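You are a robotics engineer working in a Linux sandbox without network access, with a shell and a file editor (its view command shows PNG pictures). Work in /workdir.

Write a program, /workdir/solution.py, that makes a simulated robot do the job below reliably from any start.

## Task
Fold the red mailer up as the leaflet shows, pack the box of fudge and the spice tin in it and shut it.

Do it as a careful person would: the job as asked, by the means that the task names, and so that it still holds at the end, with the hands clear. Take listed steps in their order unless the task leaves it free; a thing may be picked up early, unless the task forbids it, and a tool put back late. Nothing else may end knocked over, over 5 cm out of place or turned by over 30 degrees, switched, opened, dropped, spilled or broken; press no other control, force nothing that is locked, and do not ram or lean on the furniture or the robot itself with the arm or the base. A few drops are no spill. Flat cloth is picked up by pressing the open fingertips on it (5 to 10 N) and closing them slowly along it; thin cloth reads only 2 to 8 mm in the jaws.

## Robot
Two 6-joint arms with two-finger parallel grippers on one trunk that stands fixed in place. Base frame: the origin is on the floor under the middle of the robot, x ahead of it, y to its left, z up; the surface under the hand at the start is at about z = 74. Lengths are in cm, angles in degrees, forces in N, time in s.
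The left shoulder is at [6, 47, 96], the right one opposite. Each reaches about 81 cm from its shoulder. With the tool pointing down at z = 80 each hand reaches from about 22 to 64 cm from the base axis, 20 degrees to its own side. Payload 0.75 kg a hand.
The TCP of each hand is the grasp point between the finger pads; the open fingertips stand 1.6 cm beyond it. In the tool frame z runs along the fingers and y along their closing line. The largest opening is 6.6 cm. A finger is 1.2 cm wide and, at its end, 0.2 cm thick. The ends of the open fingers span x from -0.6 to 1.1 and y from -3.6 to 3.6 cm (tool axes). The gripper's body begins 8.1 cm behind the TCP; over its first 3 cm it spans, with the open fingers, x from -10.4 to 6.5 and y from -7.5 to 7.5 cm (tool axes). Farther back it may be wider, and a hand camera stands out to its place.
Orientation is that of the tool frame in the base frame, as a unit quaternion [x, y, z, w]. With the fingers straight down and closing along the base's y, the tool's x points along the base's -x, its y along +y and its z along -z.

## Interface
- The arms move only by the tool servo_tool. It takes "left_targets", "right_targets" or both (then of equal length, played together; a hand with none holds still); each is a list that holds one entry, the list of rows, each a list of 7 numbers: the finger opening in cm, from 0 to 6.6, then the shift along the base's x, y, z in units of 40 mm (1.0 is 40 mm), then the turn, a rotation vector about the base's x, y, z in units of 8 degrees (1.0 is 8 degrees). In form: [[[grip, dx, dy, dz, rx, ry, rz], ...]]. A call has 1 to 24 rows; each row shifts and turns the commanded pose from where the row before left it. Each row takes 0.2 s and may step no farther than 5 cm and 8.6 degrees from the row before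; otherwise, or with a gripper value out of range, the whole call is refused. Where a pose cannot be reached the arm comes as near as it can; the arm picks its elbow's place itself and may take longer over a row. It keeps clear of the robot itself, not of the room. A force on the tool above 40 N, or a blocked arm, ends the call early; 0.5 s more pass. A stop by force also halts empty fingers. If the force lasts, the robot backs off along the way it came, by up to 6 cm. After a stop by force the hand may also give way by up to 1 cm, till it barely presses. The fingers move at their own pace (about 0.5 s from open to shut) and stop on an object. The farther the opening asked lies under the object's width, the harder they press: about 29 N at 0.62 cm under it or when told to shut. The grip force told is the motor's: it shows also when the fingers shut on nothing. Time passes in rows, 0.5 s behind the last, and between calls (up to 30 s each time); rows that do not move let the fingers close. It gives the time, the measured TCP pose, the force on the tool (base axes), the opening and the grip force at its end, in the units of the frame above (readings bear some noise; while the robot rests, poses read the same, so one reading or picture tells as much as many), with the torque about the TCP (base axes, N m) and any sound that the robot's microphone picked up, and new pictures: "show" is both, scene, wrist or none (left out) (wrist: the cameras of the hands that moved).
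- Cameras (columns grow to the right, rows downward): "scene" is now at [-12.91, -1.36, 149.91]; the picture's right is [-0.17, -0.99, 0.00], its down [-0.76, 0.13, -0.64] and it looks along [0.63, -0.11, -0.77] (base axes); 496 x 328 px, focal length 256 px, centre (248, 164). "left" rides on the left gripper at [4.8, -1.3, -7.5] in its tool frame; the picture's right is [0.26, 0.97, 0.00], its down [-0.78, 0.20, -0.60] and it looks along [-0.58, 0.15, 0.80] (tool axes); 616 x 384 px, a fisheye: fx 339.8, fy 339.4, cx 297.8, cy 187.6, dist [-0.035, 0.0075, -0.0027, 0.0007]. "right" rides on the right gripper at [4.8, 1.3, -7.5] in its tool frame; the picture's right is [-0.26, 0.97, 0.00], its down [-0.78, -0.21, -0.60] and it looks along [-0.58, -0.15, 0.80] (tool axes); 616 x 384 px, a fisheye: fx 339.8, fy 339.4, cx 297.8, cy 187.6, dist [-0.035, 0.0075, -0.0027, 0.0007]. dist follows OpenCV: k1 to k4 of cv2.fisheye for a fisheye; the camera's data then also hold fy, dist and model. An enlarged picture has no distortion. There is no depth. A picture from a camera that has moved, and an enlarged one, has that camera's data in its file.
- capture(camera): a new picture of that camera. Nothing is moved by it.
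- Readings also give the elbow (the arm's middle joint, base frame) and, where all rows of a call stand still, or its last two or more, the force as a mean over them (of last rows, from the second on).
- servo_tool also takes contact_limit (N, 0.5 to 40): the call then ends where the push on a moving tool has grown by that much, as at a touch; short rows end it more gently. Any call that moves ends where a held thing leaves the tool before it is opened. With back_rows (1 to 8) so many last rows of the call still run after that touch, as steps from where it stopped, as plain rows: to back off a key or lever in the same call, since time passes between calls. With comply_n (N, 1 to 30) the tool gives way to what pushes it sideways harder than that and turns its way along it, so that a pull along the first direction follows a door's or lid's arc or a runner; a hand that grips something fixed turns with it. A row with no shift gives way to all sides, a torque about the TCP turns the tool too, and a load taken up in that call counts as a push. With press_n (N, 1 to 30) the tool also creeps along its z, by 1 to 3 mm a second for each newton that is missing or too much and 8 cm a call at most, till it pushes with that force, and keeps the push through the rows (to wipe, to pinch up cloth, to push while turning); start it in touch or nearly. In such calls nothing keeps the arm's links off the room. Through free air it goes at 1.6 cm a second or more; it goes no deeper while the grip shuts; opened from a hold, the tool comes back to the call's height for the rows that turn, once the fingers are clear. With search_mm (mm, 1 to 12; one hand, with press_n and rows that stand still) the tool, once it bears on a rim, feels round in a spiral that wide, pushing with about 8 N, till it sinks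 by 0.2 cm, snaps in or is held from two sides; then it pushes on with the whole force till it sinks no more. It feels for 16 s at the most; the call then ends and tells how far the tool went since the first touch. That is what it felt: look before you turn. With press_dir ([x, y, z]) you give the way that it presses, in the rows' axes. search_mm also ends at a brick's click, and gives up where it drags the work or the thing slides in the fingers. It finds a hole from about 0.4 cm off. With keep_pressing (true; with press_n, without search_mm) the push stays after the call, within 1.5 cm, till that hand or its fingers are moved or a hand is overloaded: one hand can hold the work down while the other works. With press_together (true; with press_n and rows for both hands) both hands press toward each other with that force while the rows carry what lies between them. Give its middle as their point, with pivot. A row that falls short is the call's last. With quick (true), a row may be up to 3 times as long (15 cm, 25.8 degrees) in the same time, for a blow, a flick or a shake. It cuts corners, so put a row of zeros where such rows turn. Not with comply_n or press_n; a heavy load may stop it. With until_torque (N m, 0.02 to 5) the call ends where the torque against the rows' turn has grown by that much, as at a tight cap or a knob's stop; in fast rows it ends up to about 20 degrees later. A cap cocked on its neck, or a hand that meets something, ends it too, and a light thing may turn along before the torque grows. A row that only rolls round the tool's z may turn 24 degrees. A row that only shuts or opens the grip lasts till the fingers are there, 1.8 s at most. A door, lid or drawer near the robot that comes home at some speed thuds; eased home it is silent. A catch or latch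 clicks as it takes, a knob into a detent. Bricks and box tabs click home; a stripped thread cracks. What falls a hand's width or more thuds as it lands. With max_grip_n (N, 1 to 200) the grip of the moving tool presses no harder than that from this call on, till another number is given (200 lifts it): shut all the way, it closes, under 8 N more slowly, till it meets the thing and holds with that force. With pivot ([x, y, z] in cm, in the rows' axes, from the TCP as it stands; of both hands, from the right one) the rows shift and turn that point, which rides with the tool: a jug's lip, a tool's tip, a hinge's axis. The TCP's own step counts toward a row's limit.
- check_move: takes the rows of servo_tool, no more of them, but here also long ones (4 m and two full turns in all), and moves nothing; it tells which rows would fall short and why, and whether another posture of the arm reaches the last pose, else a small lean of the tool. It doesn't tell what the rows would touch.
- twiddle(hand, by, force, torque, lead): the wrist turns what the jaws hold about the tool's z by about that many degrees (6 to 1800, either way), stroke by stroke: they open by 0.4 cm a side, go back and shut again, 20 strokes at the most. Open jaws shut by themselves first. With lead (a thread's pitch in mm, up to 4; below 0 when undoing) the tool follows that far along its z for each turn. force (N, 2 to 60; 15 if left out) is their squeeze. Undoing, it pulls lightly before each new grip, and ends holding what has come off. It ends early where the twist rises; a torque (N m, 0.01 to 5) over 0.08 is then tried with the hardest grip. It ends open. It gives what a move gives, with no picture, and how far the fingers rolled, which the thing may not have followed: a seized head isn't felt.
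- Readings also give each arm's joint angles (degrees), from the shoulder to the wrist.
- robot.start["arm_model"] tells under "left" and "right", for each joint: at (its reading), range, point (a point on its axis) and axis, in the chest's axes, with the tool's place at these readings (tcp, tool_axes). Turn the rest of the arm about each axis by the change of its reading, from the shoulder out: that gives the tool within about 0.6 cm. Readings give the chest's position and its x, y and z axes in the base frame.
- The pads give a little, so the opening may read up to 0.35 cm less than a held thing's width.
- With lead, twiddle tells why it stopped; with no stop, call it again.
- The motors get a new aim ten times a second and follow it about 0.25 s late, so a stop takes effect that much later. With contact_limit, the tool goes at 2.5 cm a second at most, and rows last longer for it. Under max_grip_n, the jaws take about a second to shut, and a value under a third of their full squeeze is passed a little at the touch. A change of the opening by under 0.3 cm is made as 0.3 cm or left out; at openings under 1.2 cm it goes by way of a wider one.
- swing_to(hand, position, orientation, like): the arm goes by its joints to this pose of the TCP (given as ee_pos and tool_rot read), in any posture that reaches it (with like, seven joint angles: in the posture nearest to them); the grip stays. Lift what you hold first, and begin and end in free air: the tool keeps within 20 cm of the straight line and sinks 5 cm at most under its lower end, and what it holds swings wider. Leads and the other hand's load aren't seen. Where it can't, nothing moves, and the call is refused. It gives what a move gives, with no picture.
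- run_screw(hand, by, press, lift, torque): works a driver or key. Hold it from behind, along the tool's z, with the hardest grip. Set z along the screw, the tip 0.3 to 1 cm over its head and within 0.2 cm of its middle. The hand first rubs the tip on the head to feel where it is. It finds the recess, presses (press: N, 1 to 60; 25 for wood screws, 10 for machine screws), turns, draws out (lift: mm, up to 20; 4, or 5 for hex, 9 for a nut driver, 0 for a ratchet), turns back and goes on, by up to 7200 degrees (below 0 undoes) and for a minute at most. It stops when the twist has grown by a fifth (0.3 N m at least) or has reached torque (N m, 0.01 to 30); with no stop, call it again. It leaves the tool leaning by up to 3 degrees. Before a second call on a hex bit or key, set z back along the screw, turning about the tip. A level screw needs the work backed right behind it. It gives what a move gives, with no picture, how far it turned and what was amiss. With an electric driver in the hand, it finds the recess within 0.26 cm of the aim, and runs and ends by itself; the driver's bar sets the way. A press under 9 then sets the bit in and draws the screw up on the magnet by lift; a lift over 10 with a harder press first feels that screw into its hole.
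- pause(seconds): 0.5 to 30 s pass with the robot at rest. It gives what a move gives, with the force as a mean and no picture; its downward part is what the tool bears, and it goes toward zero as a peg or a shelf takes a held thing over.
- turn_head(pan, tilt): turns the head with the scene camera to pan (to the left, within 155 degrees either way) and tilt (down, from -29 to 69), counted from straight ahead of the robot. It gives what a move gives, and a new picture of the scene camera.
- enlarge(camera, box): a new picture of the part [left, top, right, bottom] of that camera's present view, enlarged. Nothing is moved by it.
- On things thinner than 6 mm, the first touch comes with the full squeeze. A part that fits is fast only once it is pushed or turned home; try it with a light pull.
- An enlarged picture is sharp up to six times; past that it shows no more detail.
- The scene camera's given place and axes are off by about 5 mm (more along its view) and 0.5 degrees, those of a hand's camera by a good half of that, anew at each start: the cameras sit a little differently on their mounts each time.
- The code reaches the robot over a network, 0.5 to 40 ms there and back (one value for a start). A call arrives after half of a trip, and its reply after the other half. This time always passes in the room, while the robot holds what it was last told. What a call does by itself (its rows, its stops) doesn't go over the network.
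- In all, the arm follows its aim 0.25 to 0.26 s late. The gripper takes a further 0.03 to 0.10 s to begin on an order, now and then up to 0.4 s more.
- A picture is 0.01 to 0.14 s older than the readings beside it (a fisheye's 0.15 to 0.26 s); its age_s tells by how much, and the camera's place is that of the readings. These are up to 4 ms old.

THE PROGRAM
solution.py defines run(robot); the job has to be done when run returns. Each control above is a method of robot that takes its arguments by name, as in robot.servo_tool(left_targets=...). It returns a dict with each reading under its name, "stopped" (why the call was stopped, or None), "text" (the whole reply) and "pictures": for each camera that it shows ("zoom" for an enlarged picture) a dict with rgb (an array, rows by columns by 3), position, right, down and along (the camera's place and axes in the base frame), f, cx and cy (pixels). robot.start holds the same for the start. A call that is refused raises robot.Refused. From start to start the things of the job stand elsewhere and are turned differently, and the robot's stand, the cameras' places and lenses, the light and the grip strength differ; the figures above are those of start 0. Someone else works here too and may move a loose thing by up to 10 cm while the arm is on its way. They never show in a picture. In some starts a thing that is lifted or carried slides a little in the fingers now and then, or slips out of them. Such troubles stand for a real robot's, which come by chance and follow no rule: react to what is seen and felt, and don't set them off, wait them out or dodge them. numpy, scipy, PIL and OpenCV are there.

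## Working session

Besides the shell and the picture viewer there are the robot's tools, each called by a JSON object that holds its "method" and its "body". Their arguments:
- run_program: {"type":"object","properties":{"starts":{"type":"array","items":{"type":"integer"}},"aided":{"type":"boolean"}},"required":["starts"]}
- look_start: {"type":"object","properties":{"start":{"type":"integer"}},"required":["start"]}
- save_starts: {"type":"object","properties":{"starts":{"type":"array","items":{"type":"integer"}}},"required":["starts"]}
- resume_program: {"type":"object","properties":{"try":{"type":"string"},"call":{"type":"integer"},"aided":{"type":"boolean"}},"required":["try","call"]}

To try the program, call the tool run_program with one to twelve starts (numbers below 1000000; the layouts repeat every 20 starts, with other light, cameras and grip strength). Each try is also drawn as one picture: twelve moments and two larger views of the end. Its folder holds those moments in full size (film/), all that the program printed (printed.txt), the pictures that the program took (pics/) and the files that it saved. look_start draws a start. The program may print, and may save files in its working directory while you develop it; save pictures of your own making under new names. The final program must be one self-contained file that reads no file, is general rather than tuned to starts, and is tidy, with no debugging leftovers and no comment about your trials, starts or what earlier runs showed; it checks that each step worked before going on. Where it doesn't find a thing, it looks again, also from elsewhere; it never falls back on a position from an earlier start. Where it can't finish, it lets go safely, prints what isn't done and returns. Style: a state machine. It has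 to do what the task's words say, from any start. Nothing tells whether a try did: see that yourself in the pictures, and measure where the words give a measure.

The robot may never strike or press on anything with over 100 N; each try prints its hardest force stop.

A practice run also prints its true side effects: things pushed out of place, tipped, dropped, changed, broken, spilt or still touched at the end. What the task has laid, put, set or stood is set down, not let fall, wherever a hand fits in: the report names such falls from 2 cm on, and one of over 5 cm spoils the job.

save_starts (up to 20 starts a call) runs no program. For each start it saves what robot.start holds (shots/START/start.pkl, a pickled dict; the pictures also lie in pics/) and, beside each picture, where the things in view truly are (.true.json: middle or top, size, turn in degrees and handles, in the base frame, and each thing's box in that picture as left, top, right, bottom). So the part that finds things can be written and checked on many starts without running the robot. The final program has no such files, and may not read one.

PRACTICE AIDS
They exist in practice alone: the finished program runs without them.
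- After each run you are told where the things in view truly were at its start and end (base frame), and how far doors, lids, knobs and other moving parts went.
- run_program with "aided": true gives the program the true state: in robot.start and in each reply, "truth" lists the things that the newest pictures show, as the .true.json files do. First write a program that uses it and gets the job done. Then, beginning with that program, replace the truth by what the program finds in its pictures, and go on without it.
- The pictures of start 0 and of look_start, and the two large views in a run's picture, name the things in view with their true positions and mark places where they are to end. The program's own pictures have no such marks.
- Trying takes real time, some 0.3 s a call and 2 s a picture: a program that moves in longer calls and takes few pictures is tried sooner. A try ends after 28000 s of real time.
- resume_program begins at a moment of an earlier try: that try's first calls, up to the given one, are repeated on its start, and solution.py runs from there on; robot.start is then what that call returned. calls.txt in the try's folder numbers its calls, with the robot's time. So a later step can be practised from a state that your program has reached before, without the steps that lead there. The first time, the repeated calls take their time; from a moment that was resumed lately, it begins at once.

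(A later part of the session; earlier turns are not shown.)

```bash
cd /workdir && cat src/i_pack.py src/j_lid.py src/k_job.py; cat dev/aid.py dev/aid2.py dev/e10.py dev/e20.py dev/watchdog.py
```

```text
# --------------------------------------------------------------------------
# Picking the goods up and setting them down
# --------------------------------------------------------------------------
PAD = TIP - [0.0, 0.0, 0.65]
PITCH = 13.0
PACKED = {FUDGE: (-3.3, 0.45, 9.0), TIN: (3.5, 0.4, -9.0)}


def grasp_at(item, pitch, opening=OPEN):
    """The pose with the pads beside an item's middle; the fisheye is on its +x side and the hand leans the other way."""
    R = hand_frame(-pitch * item.R[:, 0], item.R[:, 1], item.R[:, 0])
    return item.p - R @ PAD, R, opening


def turned(item, angle):
    return item.changed(np.array([0, 0, 0, 0, 0, angle]))


def item_points(item):
    outline = np.array([a + (b - a) * f for a, b, _ in outline_edges(item.goods.outline)
                        for f in np.arange(0, 1, 1 / np.ceil(np.linalg.norm(b - a)))])
    return item.p + np.concatenate([np.c_[outline, np.full(len(outline), z * item.goods.height)] for z in (-0.5, 0.5)]) @ item.R.T


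class Packing(Moves):
    """Moves on the fudge and the tin."""

    def sight(self, goods, near, radius):
        """Look for one of the goods round a point with the scene camera."""
        camera = self.eyes.zoom(np.array([*near[:2], TABLE]), radius + 5)
        item = find_item(camera, goods, (*near[:2], radius))
        return item and (fit_item(camera, item, [0.8, 0.8, 0, 0, 0, 8]) or item)

    def sight_from(self, hand, item, radius):
        """Look for an item with a hand's camera, which also tells the hand's height; the item's turn changes as little as it can."""
        camera = self.eyes.hand(hand)
        seen = find_item(camera, item.goods, (*item.p[:2], radius))
        seen = seen and fit_item(camera, seen, [0.8, 0.8, 0.6, 0, 0, 8])
        if seen is None:
            return None
        self.rig[hand].base[2] += item.p[2] - seen.p[2]
        print("   height corrected by", f1(item.p[2] - seen.p[2], 2))
        return Item.lying(item.goods, *seen.p[:2], item.yaw + (wrap(seen.yaw - item.yaw, 180) if item.goods is FUDGE else 0))

    def plan_grasp(self, item, hands, others):
        """(hand, the item turned to suit, pitch) of the best grasp, or None."""
        options = []
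        for hand in hands:
            for turn in range(0, 360, 180 if item.goods is FUDGE else 15):
                for pitch in (PITCH, 20.0, 27.0, 34.0):
                    pose = grasp_at(turned(item, turn), pitch)
                    if self.rig[hand].can_reach([pose, moved(pose, 4 * UP), moved(pose, 10 * UP)], 4):
                        room = min([self.mailer.clearance([pose, moved(pose, 5 * UP)]) - 1] + [distance_to_hand(item_points(other), pose) for other in others])
                        ease = joint_margin(self.rig[hand].joints(*pose[:2]))
                        if room > 0.3:
                            options.append((min(room, 2.0) + min(ease, 30) / 30 - pitch / 7, hand, turn, pitch))
                        break
        if not options:
            return None
        _, hand, turn, pitch = max(options)
        return hand, turned(item, turn), pitch

    def pick(self, hand, item, pitch):
        """Take an item off the table; returns it in the tool's axes, or None if it is not there."""
        rig, arm = self.rig, self.rig[hand]
        self.come_down({hand: grasp_at(item, pitch)}, above=5.5)
        for radius, above in ((6.0, 2.6), (1.5, 2.6), (1.5, 2.6)):
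            seen = self.sight_from(hand, item, radius)
            if seen is None:
                return None
            item, off = seen, grasp_at(seen, pitch)[0] - arm.pose[0]
            print("   seen", f1(item.p, 2), f1(item.yaw), "off", f1(off, 2))
            if radius < 2 and abs(off @ item.R[:, 1]) < 0.25:
                break
            rig.line(hand, moved(grasp_at(item, pitch), above * UP), free=True, settle=1)
        rig.line(hand, moved(grasp_at(item, pitch), 0.4 * UP), step=0.5, free=True)
        self.note("astride item")
        self.push_down(hand, 3)
        self.note("on table")
        if arm.tips[2] > TABLE + 1.1:
            return None
        rig.line(hand, moved(arm.pose, 0.25 * UP), free=True)
        rig.follow({hand: [moved(arm.target, 0, SHUT)]}, settle=8, max_grip_n=item.goods.squeeze)
        self.note("gripped")
        p, R, _ = arm.pose
        held = Item(item.goods, R.T @ (item.p - p) * [1, 0, 1], R.T @ item.R)
        held.p[2] = PAD[2]
        if not self.holds(hand, held):
            return None
        rig.line(hand, moved(arm.target, 2.0 * UP), free=True, carrying=True)
        return held

    def holds(self, hand, held):
        return abs(self.rig[hand].width - held.goods.width + 0.1) < 0.5

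    def in_hand(self, hand, held):
        """The held item's place in the tool's axes as the hand's camera shows it."""
        if not self.holds(hand, held):
            raise Trouble(f"the {held.goods.name} slipped out of the fingers")
        camera = in_axes(self.eyes.hand(hand), *self.rig[hand].pose[:2])
        seen = fit_item(camera, held, [0.7, 0.1, 0.3, 1.0, 7.0, 1.5])
        print("   in hand", f1(held.p, 2), "->", seen and (f1(seen.p, 2), f1(to_rotvec(held.R.T @ seen.R))))
        return seen or held

    def holding(self, held, goal, unpitch=0.0):
        """The hand's pose that brings a held item to a goal."""
        R = goal.R @ rot_y(unpitch) @ held.R.T
        return goal.p - R @ held.p, R, SHUT

    def set_down(self, hand, pose, width, shift=0.0):
        """Lower a held item to just over a pose, shift it, lower it till it rests, and let go."""
        rig, arm = self.rig, self.rig[hand]
        rig.line(hand, moved(pose, 0.3 * UP), moved(pose, 0.2 * UP + shift), step=0.6, carrying=True)
        self.note("lowered")
        self.push_down(hand, 3)
        self.note("set down")
        rig.follow({hand: [moved(arm.target, 0, min(OPEN, width + 0.7))]}, settle=3, max_grip_n=200)
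        self.note("released")

    def packed(self, goods, back=0.0):
        u, v, tilt = PACKED[goods]
        m = self.mailer
        return Item(goods, m.at(u, v - back, CARD + goods.height / 2 + 0.4), m.axes @ rot_y(tilt) @ rot_z(90))

    def pack(self, hand, held):
        """Carry a held item over the side wall and set it down in the box."""
        rig, arm, goods, U = self.rig, self.rig[hand], held.goods, self.mailer.axes[:, 0]
        unpitch = next((a for a in (0, 5, 10, 15, 20, 25) for pose in [self.holding(held, self.packed(goods), a)]
                        if arm.can_reach([pose, moved(pose, 7 * UP)]) and pose[1][:, 2] @ self.mailer.axes[:, 1] < sind(19)), 0)

        def over(back):
            return moved(self.holding(held, self.packed(goods, back), unpitch), 7.3 * UP)

        beside = moved(over(2.0), (17 * MIRROR[hand] - PACKED[goods][0]) * U)
        self.rise(hand, height=TABLE + 5)
        rig.follow({hand: self.route(hand, beside)}, free=True, carrying=True)
        held = self.in_hand(hand, held)
        rig.line(hand, over(2.0), step=2.0, free=True, carrying=True)
        self.look(hand, loose={"lid": 4, "back": 2})
        held = self.in_hand(hand, held)
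        rig.line(hand, over(0.0), step=0.5, carrying=True)
        self.note("over the box", [hand])
        self.set_down(hand, self.holding(held, self.packed(goods), unpitch), goods.width, -0.6 * U * (goods is TIN))
        rig.line(hand, moved(arm.pose, -3.0 * arm.pose[1][:, 2] * [0, 0, 1] + 0.45 * np.sign(PACKED[goods][2]) * U),
                 moved(arm.pose, 8.5 * UP + 1.2 * np.sign(PACKED[goods][2]) * U - 1.0 * self.mailer.axes[:, 1]), free=True)
        self.note("packed", [hand])


# --------------------------------------------------------------------------
# Shutting the lid
# --------------------------------------------------------------------------
FLAP_SWEEP = ((4.8, -2.8, 1.5), (4.8, -0.8, 2.0), (4.8, 1.4, 4.0), (4.5, 3.3, 6.0), (3.4, 4.7, OPEN), (1.8, 5.1, OPEN), (0.0, 4.8, 6.2))
FLAP_SPOT, FLAP_LEAN = 0.5, -18.0
FLAP_ANGLE = 114.0


class Closing(Moves):
    """Moves on the lid, its wings and its flap."""

    def wing_sweep(self, side, steps=SWEEP):
        """The sweep of a wing, with the fingers coming nearly level from its side."""
        s, (R, t) = SIDES[side], self.mailer.panel_poses()["lid"]
        out, up, ahead = s * R[:, 0], R[:, 1], R[:, 2]
        tool = tool_frame(-out * sind(72) - up * cosd(72), ahead)
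        tool = tool if tool[2, 0] < 0 else tool @ rot_z(180)
        return sweep_round(R @ [s * 7.75, 18.2, 0] + t, out, ahead, tool, steps)

    def hold_lid(self, side):
        """Pinch the standing lid from the side, over its flat wing."""
        hand = HAND_OF[side]
        ready, near, *hold = self.wing_sweep(side, ((8.5, 2.5, 5.0), (-1.8, 2.5, 5.0), (-1.8, 0.8, 1.6), (-1.8, 0.0, SHUT)))
        self.travel({hand: ready})
        self.rig.line(hand, near, step=1.5, free=True)
        self.rig.line(hand, *hold, step=0.5, settle=4)
        self.note("lid held", [hand])

    def fold_wing(self, side, keep):
        """Sweep a wing over toward the lid; either keep it pinched there or let it come back upright."""
        hand = HAND_OF[side]
        back = (*SWEEP[7:3:-1], (7.0, 3.0, 5.0))
        ready, *sweep = self.wing_sweep(side, ((8.0, -2.8, 1.5), *SWEEP[:-1], SWEEP[-1] if keep else (-2.9, 1.0, 1.2)))
        self.travel({hand: ready})
        self.rig.line(hand, sweep[0], step=1.5, free=True)
        self.rig.follow({hand: through(sweep[:-1], 0.8)})
        self.rig.line(hand, sweep[-1], step=0.5, settle=4)
        self.note("wing pinched")
        if not keep:
            self.leave_lid(side, back)

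    def leave_lid(self, side, steps):
        self.rig.line(HAND_OF[side], *self.wing_sweep(side, steps), step=0.9, free=True)
        self.note("lid left")

    def flap_frame(self, lean):
        """Tool axes for the left hand over the lid; lean is toward the back."""
        return from_rotvec(-lean * self.mailer.axes[:, 0]) @ self.frame((FLAP_LEAN, 0), (0, 1), (1, 0))

    def wedge(self, lid, reach=3.8):
        """The pose with one fingertip on the folded flap and the other on the back of the lid."""
        V, poses = self.mailer.axes[:, 1], self.mailer.changed(angles={"lid": lid, "flap": FLAP_ANGLE}).panel_poses()
        front, ridge = (R @ [FLAP_SPOT, v, -CARD / 2] + t for (R, t), v in ((poses["flap"], 22.38 + reach), (poses["lid"], 22.38)))
        R, normal = self.flap_frame(-min(15.0, lid / 2)), poses["lid"][0][:, 2]
        return tips_at(front, R, min(OPEN, abs((ridge - front) @ normal / (R[:, 1] @ normal))), -V)

    def on_lid(self, lid, reach, lean):
        """The pose of the open hand with its rear fingertip on the lid."""
        R, t = self.mailer.changed(angles={"lid": lid}).panel_poses()["lid"]
        return tips_at(R @ [FLAP_SPOT, 11.9 + reach, -CARD / 2] + t, self.flap_frame(lean), OPEN, self.mailer.axes[:, 1])

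    def fold_flap(self):
        """With the lid held: sweep the flap over and keep it and the lid in a wedge."""
        R, t = self.mailer.panel_poses()["lid"]
        sweep = sweep_round(R @ [FLAP_SPOT, 22.38, 0] + t, R[:, 1], R[:, 2], self.flap_frame(0), FLAP_SWEEP)
        self.travel({"left": moved(sweep[0], -9 * R[:, 0])})
        self.rig.line("left", sweep[0], step=1.5, free=True)
        for part in (sweep[:4], sweep[3:5], sweep[4:], [sweep[-1], self.wedge(self.mailer.angles["lid"])]):
            self.rig.follow({"left": through(part, 0.8)}, settle=1)
            self.note("flap")

    def hold_wall_top(self):
        """Hold the box down by its right wall, clear of the lid's way."""
        self.come_down({"right": tips_at(self.mailer.at(8.65, -1.5, 6.8), self.frame((25, 0), (1, 0), (0, 1)), 0.6)}, above=0.5)
        self.rig.press("right", 5)
        self.rig.press("right", 16, keep_pressing=True)
        self.note("wall top held", ["right"])

    def lower_lid(self):
        for angles in (np.arange(self.mailer.angles["lid"] + 4, 30, 4), np.arange(32, 50, 4), np.arange(51, 64, 3)):
            self.rig.follow({"left": [self.wedge(a) for a in angles]})
            self.note("lowering")
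        for steps in (((66, 4.9, -14), (72, 5.7, -8)), ((80, 6.4, 0), (88, 6.8, 6))):
            self.rig.line("left", *[self.on_lid(*step) for step in steps], step=0.5)
            self.note("shutting")
        self.rise("left", height=TABLE + 10.5)
        self.note("tucked")

    def press_lid(self):
        """Press the lid home near its front edge."""
        self.come_down({"left": tips_at(self.mailer.at(0, -3.6, 6.8), self.flap_frame(5))}, above=2.2, height=85.0)
        self.rig.line("left", moved(self.rig["left"].target, -2.0 * UP), step=0.3)
        self.note("on lid")
        self.push_down("left", 6)
        self.push_down("left", 14, rows=10)
        self.rig.call("pause", seconds=15)
        self.note("pressed")
        self.rise("left")
        self.note("shut")


class Job(Packing, Closing):
    pass

# ---- development aids
import os, pickle, json
np.set_printoptions(precision=2, suppress=True, linewidth=220)
NUM=int(os.getcwd().split('start')[-1].split('_')[0]) if 'start' in os.getcwd() else 0
NAMES={'front wall':'front','back wall':'back','lid':'lid','tuck flap':'flap'}
for _w,_s in (('left','L'),('right','R')):
    for _a,_b in (('back ear','back ear'),('front ear','front ear'),('outer wall','outer'),('wall top','top'),('inner wall','inner'),('lid wing','wing')): NAMES[f'{_w} {_a}']=f'{_b} {_s}'
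def truth(r): return {NAMES.get(t['name'].replace('red mailer ',''),t['name']):t for t in r.get('truth',[])}
def true_mailer(r):
    T=truth(r); m=T['red mailer']; return Mailer(*m['centre'][:2],m['yaw'],{n:t['now'] for n,t in T.items() if 'now' in t})
SEEN={}
def f1(v,n=1): return '('+' '.join(f'{x:.{n}f}' for x in np.atleast_1d(v))+')'
def report(r,tag=''):
    T=truth(r); o=tag
    if 'red mailer' in T:
        m=T['red mailer']; M=(*m['centre'],m['yaw'],m['tilt'])
        if SEEN.get('M')!=M: o+=f" || M={M}"; SEEN['M']=M
    for n in sorted(T):
        if 'now' in T[n] and abs(T[n]['now']-SEEN.get(n,0))>0.6: o+=f" | {n} {T[n]['now']}"; SEEN[n]=T[n]['now']
    print(o)
def say(rig,tag='',hands=HANDS):
    o=f"{tag} t={rig.time}"
    for h in hands:
        a=rig[h]; p=a.tips
        if np.linalg.norm(p-SEEN.get(h,0))>0.12 or abs(a.width-SEEN.get(h+'g',0))>0.15:
            o+=f" | {h[0]} {f1(p-[0,0,TABLE],2)} e{f1(a.pose[0]-a.target[0],2)} F{f1(a.force,0)} g{a.width:.2f}"; SEEN[h]=p; SEEN[h+'g']=a.width
    return o

def true_angles(self,r):
    T=truth(r); self.T=T; A={n:t['now'] for n,t in T.items() if 'now' in t}
    self.mailer.angles.update({n:(a if abs(a)>0.3 else 0.0) for n,a in A.items()})
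def _note(self,tag,pic=()):
    o=say(self.rig,tag); self.eyes.zoom(self.mailer.at(0,4,3),17); report(self.rig.reply,o); true_angles(self,self.rig.reply)
    for h in pic: self.eyes.hand(h); true_angles(self,self.rig.reply)
_look=Moves.look
def _look2(self,*hands,**k):
    old=self.mailer; m=_look(self,*hands,**k); sh,cnt=self.eyes.last; T=truth(self.rig.reply).get('red mailer',{})
    print(f"   look {hands} -> {m.x:.2f} {m.y:.2f} {m.yaw:.1f} moved {m.x-old.x:.2f} {m.y-old.y:.2f} {m.yaw-old.yaw:.1f} n={cnt}",*[s for s in sh[1:]],{n:round(float(m.angles[n]),1) for n in k.get('loose') or {}},'true',T.get('centre'),T.get('yaw'))
    return m
Moves.note=_note; Moves.look=_look2
def begin(robot):
    rig=Rig(robot) if robot.start['t']==0 else None; f=f'/workdir/dev/state/{NUM}.pkl'
    if rig:
        J=Job(rig); J.mailer=J.eyes.calibrate(true_mailer(robot.start)); os.makedirs('/workdir/dev/state',exist_ok=True)
        print('calibrated',[(rig[h].zero,rig[h].base) for h in HANDS],J.mailer.x,J.mailer.y,J.mailer.yaw)
        return rig,J
    S=pickle.load(open(f'/workdir/dev/state/{NUM}_{robot.start["t"]:.1f}.pkl','rb'))
    rig=Rig(robot); rig.reply={**robot.start,'pictures':{'scene':S['head']}}; J=Job(rig); J.eyes.shift=S['shift']
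    for h in HANDS:
        for k,v in S['arms'][h].items(): setattr(rig[h],k,v)
        rig[h].read(robot.start); rig[h].goal=rig[h].q.copy(); rig[h].learn()
    J.mailer=Mailer(*S['mailer']); J.__dict__.update(S.get('extra',{})); CALLS[0]=S['calls']
    return rig,J
CALLS=[0]
def mark(J,tag):
    rig=J.rig; m=J.mailer; rig.call('pause',seconds=0.5); t=rig.reply['t']; print('#### MARK',tag,'t',t,'call',CALLS[0])
    S=dict(head={k:v for k,v in J.eyes.head.items() if k!='image'},shift=J.eyes.shift,mailer=(m.x,m.y,m.yaw,m.angles),calls=CALLS[0],
           arms={h:{k:getattr(rig[h],k) for k in ('zero','base','tool','mount','grip','lag')} for h in HANDS},
           extra={k:v for k,v in J.__dict__.items() if isinstance(v,(int,float,str,dict,list,tuple,np.ndarray)) and k!='T'})
    for dt in (-0.1,0,0.1): pickle.dump(S,open(f'/workdir/dev/state/{NUM}_{t+dt:.1f}.pkl','wb'))
_call=Rig.call
def _logged(self,tool,**a):
    r=_call(self,tool,**a); CALLS[0]+=1
    odd=[l for l in r.get('text','').split('\n') if l.strip() and not any(l.startswith(k) for k in ('t:','left_','right_','chest','head','left joints','right joints','picture','stops so far')) and 'it has an f, cx' not in l and l.strip()!='taken']
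    if odd or globals().get('VERBOSE'):
        hs=[h for h in HANDS if h+'_targets' in a]
        print(f"   [{tool} t={r.get('t')} rows={len(a[hs[0]+'_targets'][0]) if hs else 0}]",*[f"{h[0]} tips={self[h].tips} F={self[h].force} g={self[h].width}" for h in hs],*['\n      >> '+l[:400] for l in odd])
    return r
Rig.call=_logged

WALL=3500; VERBOSE=0
def place(J):
    for k in range(3):
        m=J.mailer
        if np.hypot(m.x-WORK_PLACE[0],m.y-WORK_PLACE[1])<1.0 and abs(wrap(m.yaw-WORK_PLACE[2]))<4: break
        J.slide_blank(Mailer(*WORK_PLACE)); J.withdraw(*HANDS); J.note('slid')
        t=J.T['red mailer']; J.mailer=Mailer(*t['centre'][:2],t['yaw']); J.look(slack=1.2)
def front(J):
    J.hold_base('right',(4.5,3.3),J.frame((28,0),(0,1),(-1,0))); J.look()
    J.pry('left',Fold('front',(3.5,-5.4),(0,-1),6.5,(1,0),(-8,-9),OPEN,12.5))
    J.crease('left',Fold('front',(-2.8,-5.4),(0,-1),6.5,(1,0),(-10,-7),OPEN,9),149,30); J.note('front',['left']); J.look()
def ear(J,side):
    s=SIDES[side]; hand=HAND_OF[side]
    J.crease(hand,Fold('back ear '+side,(s*8.48,7.2),(s,0),4.97,(0,-1),(13*s,0),3.2,8),171,3); J.note('back ear '+side,[hand]); J.look()
def front_ears(J):
    P=J.plan_front_ears(); print(P)
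    J.pinch_front_wall('L',P['L']); J.note('wall held'); J.rise('right'); J.look()
    J.fold_front_ear('R',P['R'])
    J.release_front_wall('L',P['L']); J.look()
    J.fold_front_ear('L',P['L'])
    J.look(); J.carry(HANDS,Mailer(34.5,5.0,-90)); J.note('carried'); J.release_front_wall('R',P['R']); J.note('front ear R'); J.release_front_wall('L',P['L']); J.note('front ear L'); J.look(slack=1.2)
def swap(J,*a):
    J.withdraw(*HANDS); J.hold_base(*a); J.look()
def back(J):
    J.rise(*HANDS); J.look(); J.raise_back_wall()
    J.clamp_ears('R'); J.note('clamped',['right'])
def side(J,side):
    h=HAND_OF[side]
    J.let_go(h); J.note('released')
    J.look(); J.raise_side(side); J.look()
def side2(J):
    J.rig.line('left',moved(J.rig['left'].target,0,1.6)); J.clamp('left'); J.note('held'); side(J,'R')
STEPS=[('placed',place),('front',front),('front ears',front_ears),
  ('ear R',lambda J:(swap(J,'left',(-4.0,2.0),J.frame((-14,-10),(1,0),(0,1))),ear(J,'R'))),
  ('ear L',lambda J:(swap(J,'right',(2.9,0.7),J.frame((11,-15),(1,0),(0,1))),ear(J,'L'))),('back',back),
  ('side L',lambda J:side(J,'L')),('roll L',lambda J:J.roll_side('L')),('side R',side2),('roll R',lambda J:J.roll_side('R'))]
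def run(robot):
    rig,J=begin(robot)
    for k in range(getattr(J,'done',0),len(STEPS)):
        STEPS[k][1](J); J.done=k+1; mark(J,STEPS[k][0])
exec(open('/workdir/dev/e10.py').read().split('def run(')[0])
WALL=5000
def tabs(J):
    J.rig.line('right',moved(J.rig['right'].pose,0,1.2)); J.let_go('left',height=84); J.note('L off'); J.seat_wall('R',J.rig.clicks); J.let_go('right',height=84); J.note('free'); J.withdraw(*HANDS); J.look(slack=1.5,loose={'lid':5,'back':3}); J.note('box')
def pack(J,goods):
    if NUM==58: J.eyes.gains=dict(scene=np.array([1.06,1.13,1.19]),left=np.array([.88,.93,.98]),right=GR)
    things={}
    for g in (FUDGE,TIN):
        if g is goods or goods is FUDGE:
            things[g]=J.sight(g,(45,-12),22); print(g.name,things[g] and (things[g].p,things[g].yaw),J.T.get(g.name,{}).get('centre'))
    hand,item,pitch=J.plan_grasp(things[goods],['right'],[t for g,t in things.items() if g is not goods and t]); print('plan',hand,item.yaw,pitch)
    held=J.pick(hand,item,pitch); J.pack(hand,held); J.withdraw(hand); J.look(slack=1.2,loose={'lid':5,'back':3}); J.note('in')
def wings(J):
    J.hold_lid('L'); J.look(loose={'lid':5,'back':3}); J.fold_wing('R',True)
    J.leave_lid('L',((-1.8,2.0,4.0),(8.0,2.0,4.0))); J.look(loose={'lid':5,'back':3}); J.fold_wing('L',False); J.look(loose={'lid':5,'back':3})
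def flap(J):
    J.fold_flap(); J.leave_lid('R',(*SWEEP[8:3:-1],(7,3,5.0))); J.look(loose={'lid':5,'back':3}); J.hold_wall_top()
def shut(J):
    J.lower_lid(); J.withdraw('right'); J.look(loose={'lid':8}); J.press_lid(); J.withdraw(*HANDS); J.look(loose={'lid':8}); J.rig.call('pause',seconds=20); J.note('end')
GR=np.array([.92,.98,1.02])
STEPS+=[('tabs',tabs),('fudge',lambda J:pack(J,FUDGE)),('tin',lambda J:pack(J,TIN)),('wings',wings),('flap',flap),('shut',shut)]
_report=report
def report(r,tag=''):
    T=truth(r)
    for n in ('box of fudge','spice tin'):
        if n in T:
            M=(*T[n]['centre'],T[n].get('yaw'),T[n].get('tilt'))
            if SEEN.get(n)!=M: tag+=f' || {n[-3:]}={M}'; SEEN[n]=M
    _report(r,tag)
def run(robot):
    rig,J=begin(robot); J.note('begin')
    for k in range(getattr(J,'done',0),len(STEPS)):
        STEPS[k][1](J); J.done=k+1; mark(J,STEPS[k][0])

# ---- development watchdog
import signal, faulthandler, sys, traceback
_run=run
def run(robot):
    real=sys.stdout; sys.stdout=open('log.txt','w',buffering=1)
    limit=globals().get('WALL',900)
    def boom(*a): raise TimeoutError('wall limit')
    try:
        signal.signal(signal.SIGALRM,boom); signal.alarm(limit)
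    except ValueError: print('no alarm')
    try: faulthandler.dump_traceback_later(limit+90,exit=True,file=open('hang.txt','w'))
    except Exception as e: print('no faulthandler',e)
    try: _run(robot)
    except BaseException: traceback.print_exc(file=sys.stdout)
    finally:
        signal.alarm(0); faulthandler.cancel_dump_traceback_later()
        if 'finish' in globals(): finish()
    sys.stdout.close(); sys.stdout=real
```

```bash
cd /workdir && cat dev/feas.py dev/t_room.py dev/fake.py dev/fk.sh dev/fk2.py dev/off.py dev/l.sh
```

```text
exec(open('/workdir/dev/off.py').read())
def keyposes(J):
    m=J.mailer; K={}
    def crease(hand,fold,angle): return [(hand,p) for p in [moved(J.finger_at(fold,0,1.6),0.3*UP),moved(J.finger_at(fold,0,0.8),9*UP),J.finger_at(fold,40,0,0.3)]+[J.finger_at(fold,a,0,1.3) for a in (80,110,angle)]+[moved(J.finger_at(fold,85,1.2,1.3),5*UP)]]
    def hold(hand,spot,R): p=tips_at(m.at(*spot,CARD),R); return [(hand,p),(hand,moved(p,9*UP))]
    K['front']=hold('right',(4.5,3.3),J.frame((28,0),(0,1),(-1,0)))+crease('left',Fold('front',(3.5,-5.4),(0,-1),6.5,(1,0),(-8,-9),OPEN,12.5),40)[:3]+crease('left',Fold('front',(-2.8,-5.4),(0,-1),6.5,(1,0),(-10,-7),OPEN,9),149)
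    K['bears']=hold('left',(-4.0,2.0),J.frame((-14,-10),(1,0),(0,1)))+hold('right',(2.9,0.7),J.frame((11,-15),(1,0),(0,1)))
    for side,s in SIDES.items(): K['bears']+=crease(HAND_OF[side],Fold('back ear '+side,(s*8.48,7.2),(s,0),4.97,(0,-1),(13*s,0),3.2,8),171)
    def turn(p,a): T=from_rotvec(a*m.axes[:,0]); h=m.at(0,5.4,CARD/2); return (h+T@(p[0]-h),T@p[1],p[2])
    b=[]
    for side,lean in (('L',15),('R',5)):
        p=J.back_ear_pinch(side,(1.8,3.2),lean); b+=[(HAND_OF[side],x) for x in (p,moved(p,7*UP),turn(p,38),moved(turn(p,38),6*UP))]
    m.angles['back']=35; p=J.back_ear_pinch('L',(3.2,3.1),30); m.angles['back']=0
    b+=[('left',x) for x in (p,moved(p,5*UP),turn(p,30),turn(p,58),moved(turn(p,58),10*UP,2.4))]+[('right',J.astride('R',CARD,3.0,0.4)),('right',moved(J.astride('R',CARD,3.0,0.4),13*UP))]
    K['back']=b
    for side,s in SIDES.items():
        hand=HAND_OF[side]; fold=Fold("inner " + side, (s * 15.33, -0.5), (s, 0), 6.95, (0, 1), (9 * s, -3), 4.6, 10)
        K['side'+side]=[(hand,p) for p in [J.finger_at(fold,0,1.6),moved(J.finger_at(fold,0,0.8),9*UP),J.side_push(side,30,10,38,1.6),J.side_push(side,60,10,33,2.2),J.side_push(side,90,7,22,5.1,0,OPEN),J.side_push(side,92,60,34,5.1,0,OPEN),J.side_push(side,92,102,34,5.1,0,OPEN),
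           tips_at(m.at(s * 9.05, -0.5, 0.75), J.frame((s * 2, -9), (1, 0), (0, 1)), 4.2, s*m.axes[:,0]),tips_at(m.at(s * 9.05, -0.5, 14), J.frame((s * 2, -9), (1, 0), (0, 1)), 1.2, s*m.axes[:,0])]]
    m.angles['back']=90
    K['pack']=[(h,moved(grasp_at(J.packed(g,b),PITCH,g.width+0.7),z*UP)) for h in ['right'] for g in (FUDGE,TIN) for z,b in ((0,0),(7.3,2))]
    K['packL']=[('left',p) for h,p in K['pack']]
    K['wings']=[(HAND_OF[side],p) for side in SIDES for p in J.wing_sweep(side,((8.5,2.5,5),(8,-2.8,1.5),*SWEEP[::2]))]
    R, t = m.panel_poses()["lid"]; sweep = sweep_round(R @ [FLAP_SPOT, 22.38, 0] + t, R[:, 1], R[:, 2], J.flap_frame(0), FLAP_SWEEP)
    K['lid']=[('left',p) for p in [moved(sweep[0], -9 * R[:, 0]),*sweep[::2],J.wedge(0),J.wedge(30),J.wedge(63),J.on_lid(88,6.8,6),tips_at(m.at(0, -3.6, 6.8), J.flap_frame(5))]]+[('right',tips_at(m.at(8.65, -1.5, 6.8), J.frame((25, 0), (1, 0), (0, 1)), 0.6))]
    m.angles['back']=0
    return K
J.mailer=Mailer(0,0,0); K=keyposes(J)
def margins(poses,x,y,yaw):
    T=rot_z(yaw); jm=99; pg=99
    for h,(p,R,o) in poses:
        P=(T@p+[x,y,0],T@R,o); jm=min(jm,joint_margin(inverse(h,*P[:2]))); pg=min(pg,platform_gap(P))
    return jm,pg
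def show(poses,yaws,xs=np.arange(40,25.9,-1.5),ys=np.arange(20,-5,-2)):
    print('      '+' | '.join(f'{yaw:<{len(ys)}}' for yaw in yaws))
    for x in xs:
        print(f'{x:5.1f} '+' | '.join(''.join((lambda jm,pg:'.' if jm<3 else 'p' if pg<1 else str(min(9,int(jm/3))) if pg>2 else 'o')(*margins(poses,x,y,yaw)) for y in ys) for yaw in yaws))
if __name__=='__main__' and len(sys.argv)>1:
    for k in sys.argv[1:]:
        print(k,'(y from 20 down to -4)'); show(K[k],(-45,-55,-65,-75,-82,-90,-98,-105,-115) )
exec(open('/workdir/dev/off.py').read())
import time
def things(n,c='scene'):
    return {t['name']:t for t in json.load(open(f'/workdir/shots/{n}/pics/000_{c}.true.json'))['things']}
def start_room(n):
    S=pickle.load(open(f'/workdir/shots/{n}/start.pkl','rb')); T=things(n)|things(n,'right')
    cam=smoothed(S['pictures']['scene']); m=find_mailer(cam,Mailer(35,10,-90),180); g=table_gains(cam,m); cam=smoothed(S['pictures']['scene'],g)
    items=[Item.lying(G,*T[G.name]['centre'][:2],T[G.name]['yaw']) for G in (FUDGE,TIN)]
    # paint the hands out
    hand=cv2.dilate((is_hand(cam['image'])).astype(np.uint8),np.ones((5,5),np.uint8)); rows=project(cam,np.array([40,0,74.]))[1]; hand[int(rows):]=0
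    from scipy.ndimage import distance_transform_edt
    idx=distance_transform_edt(hand,return_indices=True)[1]; cam['image']=cam['image'][idx[0],idx[1]]
    return S,cam,m,items,Room(cam,m,items)
def draw(cam,room,k=1.6):
    v=np.nan_to_num(top_view(cam)).clip(0,255).astype(np.uint8)[...,::-1].copy(); v[room.past_edge.values>0]//=3; v[room.to_things.values<=0]=(255,0,255)
    return cv2.resize(v[::-1,::-1],None,fx=k,fy=k,interpolation=cv2.INTER_NEAREST)
if __name__=='__main__':
    tiles=[]
    for n in range(20):
        S,cam,m,items,room=start_room(n); t=things(n)['red mailer']; print(n,np.round([m.x-t['centre'][0],m.y-t['centre'][1],m.yaw-t['yaw']],1),end='; ')
        tiles.append(draw(cam,room,1.5)); cv2.putText(tiles[-1],str(n),(3,15),0,0.6,(0,255,255),2)
    cv2.imwrite('/tmp/top.png',np.vstack([np.hstack(tiles[i:i+4]) for i in range(0,len(tiles),4)]))
# kinematic stand-in for the robot, to catch reach and clearance errors offline
import sys
src=open('/workdir/solution.py').read().split('# ---- development watchdog')[0]
exec(src)
class Fake:
    def __init__(s,num):
        s.start=pickle.load(open(f'/workdir/shots/{num}/start.pkl','rb')); s.t=0; s.r={k:v for k,v in s.start.items() if k!='pictures'}; s.n=0; s.trace=[]
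        s.pose={h:(np.array(s.r[h+'_ee_pos']),Rotation.from_quat(s.r[h+'_tool_rot']).as_matrix()) for h in HANDS}
        s.mingap=9; s.minplat=9; s.near={}
    def reply(s):
        for h in HANDS: s.r[h+'_ee_pos']=list(s.pose[h][0]); s.r[h+'_tool_rot']=list(Rotation.from_matrix(s.pose[h][1]).as_quat())
        s.n+=1; return {**s.r,'t':round(s.t,1),'stopped':None,'text':''}
    def servo_tool(s,left_targets=None,right_targets=None,**kw):
        T={'left':left_targets,'right':right_targets}; n=len((left_targets or right_targets)[0]); assert n<=24
        for k in range(n):
            for h in HANDS:
                if T[h]:
                    r=np.array(T[h][0][k]); assert np.linalg.norm(r[1:4])*4<5 and np.linalg.norm(r[4:])*8<8.6 and 0<=r[0]<=6.6,r
                    s.pose[h]=(s.pose[h][0]+4*r[1:4],from_rotvec(8*r[4:])@s.pose[h][1]); s.r[h+'_grip_width']=r[0]
                    if kw.get('press_n') and k==0: s.pose[h]=(s.pose[h][0]+(0.5 if n in (6,9,7,12,10) and not np.any(r[1:]) else 0)*np.array(kw['press_dir']),s.pose[h][1])
            P=[(*s.pose[h],s.r[h+'_grip_width']) for h in HANDS]; s.mingap=min(s.mingap,hands_gap(*P)); s.minplat=min(s.minplat,*map(platform_gap,P))
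            if JOB:
                for nm,(R,t) in JOB[0].mailer.panel_poses().items():
                    if R[2,2]<0.9:
                        for h,p in zip(HANDS,P):
                            if not T[h]: continue
                            d=distance_to_hand(GRID[nm]@R.T+t,p)-CARD/2
                            if d<0.6: s.near[h[0]+':'+nm]=round(min(d,s.near.get(h[0]+':'+nm,9)),1)
        s.t+=0.2*n+0.5; return s.reply()
    def pause(s,seconds): s.t+=seconds; return s.reply()
JOB=[]
def grid(o):
    o=np.array(o,'f4'); g=np.stack(np.meshgrid(*[np.linspace(a,b,2+int((b-a)/0.5)) for a,b in zip(o.min(0),o.max(0))]),-1).reshape(-1,2)
    return np.array([[*p,0] for p in g if cv2.pointPolygonTest(o,(float(p[0]),float(p[1])),True)>-0.01])
GRID={n:grid(p[3]) for n,p in PANELS.items()}
STICTION[:]=0
sag=lambda h,q: np.zeros(6)
NUM=int(sys.argv[1]); fake=Fake(NUM)
def begin(robot):
    rig=Rig(robot); J=Job(rig); T=json.load(open(f'/workdir/shots/{NUM}/pics/000_scene.true.json')); T=T if isinstance(T,list) else T['things']
    J.mailer=true_mailer({'truth':T}) if len(sys.argv)<3 else Mailer(*WORK_PLACE); J.T=truth({'truth':T}); JOB.append(J); return rig,J
def fnote(self,tag='',*a,**k):
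    print(tag,'t',round(fake.t,1),'calls',fake.n,'gap',round(fake.mingap,1),'plat',round(fake.minplat,1),*[f1(self.rig[h].q,0) for h in HANDS],fake.near or ''); fake.near={}; fake.mingap=fake.minplat=9
    if tag=='slid': self.mailer=Mailer(*WORK_PLACE); self.T={'red mailer':{'centre':WORK_PLACE[:2],'yaw':-90}}
    A=self.mailer.angles; L=sys._getframe(1).f_locals
    if tag=='let go': A[L['fold'].name.replace('inner','top')]=15.0
    if tag=='side raised': A['outer '+L['side']]=50.0; A['top '+L['side']]=55.0; A['inner '+L['side']]=13.0
    if tag=='front': A['front']=80.0
    if tag.startswith('back ear'): A[tag]=91.0
    if tag.startswith('front ear '): A[tag]=91.0; A['front']=80.0
    if tag=='wall held': A['front']=85.0
    if tag=='pinched': A['front ear '+L['side']]=172.0
    if tag=='back wall': A['back']=L['goal']
    if tag=='upright': A['outer '+L['side']]=90.0
    if tag=='down': A['top '+L['side']]=95.0; A['inner '+L['side']]=55.0; A['outer '+L['side']]=90.0
    if tag=='rolled': A['top '+L['side']]=A['inner '+L['side']]=90.0
    A.update(globals().get('FAKE_ANGLES',{}).get(tag,{}))
    return self.mailer
Moves.note=fnote
def flift(self,hand,fold,last,force):
    first=max(0,self.edge_angle(fold))
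    self.rig.line(hand,*[self.finger_at(fold,a,0,min(1.2,fold.length*sind(first)-0.3)*(first>0)) for a in np.linspace(first,last,4)]); self.note('lifted'); return True
Moves.lift_edge=flift
Moves.look=lambda self,*a,**k: self.mailer
mark=lambda J,t: None
Rig.call=_call
run(fake)
#!/bin/bash
cd /workdir; python3 dev/fake.py "$@" > /tmp/fk.txt 2>&1; grep -v -e '^      [ga]' /tmp/fk.txt | sed -e 's/calls [0-9]* //' -e 's/([-0-9 ]*) ([-0-9 ]*)//' | cut -c1-200 | grep -e '{' -e Trouble -e Error -e 'gap -\?[01]\.' -e 'plat -\?[01]\.'; tail -1 /tmp/fk.txt | cut -c1-100
# kinematic stand-in for the late steps
import sys
sys.argv=['x','0','x']
src=open('/workdir/dev/fake.py').read().replace('\nrun(fake)','')
exec(src)
rig,J=begin(fake)
X=eval(os.environ.get('M','(33.1,2.3,-89)'))
J.mailer=Mailer(*X,{n:90.0 for n in PANELS if n.split()[0] in ('front','back','outer','top','inner')})
J.withdraw(*HANDS)
ITEMS={FUDGE:Item.lying(FUDGE,47.1,-17.2,-16),TIN:Item.lying(TIN,53.7,-12.4,0)}
Job.sight=lambda s,g,*a: ITEMS[g]
Job.sight_from=lambda s,h,i,r: i
Job.holds=lambda *a: True
Job.in_hand=lambda s,h,held: held
Eyes.hand=lambda *a: None
_fn=Moves.note
def fn(self,tag='',*a):
    L=sys._getframe(1).f_locals; A=self.mailer.angles
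    _fn(self,tag+' ')
    if tag=='wing pinched': A['wing '+L['side']]=172.0
    if tag=='lid left' and A['wing '+L['side']]>100: A['wing '+L['side']]=97.0
    if tag=='flap': A['flap']=114.0
    if tag=='lowering': A['lid']=L['angles'][-1]
    if tag=='shutting': A['lid']=90.0; A['flap']=90.0
Moves.note=fn
for name,f in STEPS[-5:]: print('==',name); f(J)
# offline helper: Moves on a nominal robot
import glob,pickle,itertools,sys,json
exec(''.join(open(f).read() for f in sorted(glob.glob('/workdir/src/[a-y]_*.py'))))
np.set_printoptions(precision=2,suppress=True,linewidth=200)
class R0: start=pickle.load(open('/workdir/shots/0/start.pkl','rb'))
rig=Rig(R0); J=Job(rig); J.mailer=Mailer(*WORK_PLACE)
import PIL.Image
def load_pic(path):
    d=json.load(open(path+'.json')); d['rgb']=np.array(PIL.Image.open(path+'.png').convert('RGB')); return d
def load_state(name):
    S=pickle.load(open(f'/workdir/dev/state/{name}.pkl','rb'))
    for h in HANDS:
        for k,v in S['arms'][h].items(): setattr(rig[h],k,v)
    J.mailer=Mailer(*S['mailer']); J.eyes.shift=S['shift']; return S
def hand_cam(path,hand,gains=1.0):
    "camera with the arm's calibration applied; the tool pose is got back from the picture's camera pose"
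    pic=smoothed(load_pic(path),gains); ref=in_axes(smoothed(R0.start['pictures'][hand]),*rig0[hand].read_pose)
    A=lambda c: np.column_stack([c[k] for k in ('right','down','along')])
    R=A(pic)@A(ref).T; p=pic['position']-R@ref['position']; q=inverse(hand,p,R); rig[hand].q=q
    return rig[hand].camera(pic,q)
rig0=Rig(R0)
def show_fit(c,item,doubt,out='/tmp/m.png',zoom=1.6):
    global find_edges
    fe=find_edges; last={}
    def spy(cam,*a):
        r=fe(cam,*a); last['r']=r; last['c']=cam; print(len(r[0]),'of',len(a[0]),end='; '); return r
    find_edges=spy; f=fit_item(c,item,doubt); find_edges=fe
    im=cv2.resize(np.clip(last['c']['image'],0,255).astype(np.uint8)[...,::-1].copy(),None,fx=zoom,fy=zoom)
    for it,col in ((item,(255,0,0)),(f,(0,255,255))):
        if it:
            for x in project(c,it.p+it.silhouette(c['position'])[0]@it.R.T): cv2.circle(im,tuple(((x+.5)*zoom).astype(int).tolist()),1,col,-1)
    for x in last['r'][1]: cv2.circle(im,tuple(((x+.5)*zoom).astype(int).tolist()),2,(0,0,255),-1)
    cv2.imwrite(out,im); print(f and (f.p,f.yaw)); return f
#!/bin/bash
# l.sh RUNDIR [from-mark]: log without noise
f=/workdir/runs/$1/log.txt
if [ -n "$2" ]; then sed -n "/MARK $2/,\$p" $f; else cat $f; fi | grep -v -e '^  File' -e '^ t=[0-9.]*$' -e '^    [a-zA-Z~^(]' -e '^     *[~^]' -e '^      risen' | cut -c1-${W:-260}
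```

```bash
cd /workdir && python3 dev/t_room.py 2>&1 | tail -25; ls runs | tail -50
```

```text
0 [-0.6 -0.8  0. ]; 1 [ 0.1 -0.7  0. ]; 2 [ 0.  -0.8  1. ]; 3 [-0.9  0.3  0. ]; 4 [-1.3 -0.2  0. ]; 5 [-1.  -0.6  0. ]; 6 [0.2 0.  0. ]; 7 [ 0.3 -0.1  0. ]; 8 [-0.2  0.8  1. ]; 9 [0.9 0.4 0. ]; 10 [-0.5  0.4  0. ]; 11 [-0.8 -1.   0. ]; 12 [-0.8  1.1  1. ]; 13 [-1.7 -0.3 -1. ]; 14 [-1.1  0.6  0. ]; 15 [0.8 1.1 0. ]; 16 [ 0.1  0.4 -1. ]; 17 [-0.7  0.1  0. ]; 18 [-0.7 -0.7  0. ]; 19 [ 0.8  0.5 -1. ]; 011_start5
012_start0
012_start13
013_start13
014_start13
015_start0
015_start13
016_start0
016_start13
016_start20
016_start33
017_start13
017_start20
018_start13
018_start20
019_start13
019_start20
020_start13
020_start20
021_start13
021_start20
022_start13
022_start20
023_start20
024_start20
025_start13
025_start20
026_start20
027_start13
027_start20
028_start13
028_start20
029_start20
030_start13
031_start13
032_start20
033_start20
034_start20
035_start20
036_start33
036_start40
036_start58
037_start58
038_start58
039_start58
040_start58
041_start58
042_start58
043_start58
044_start58
```

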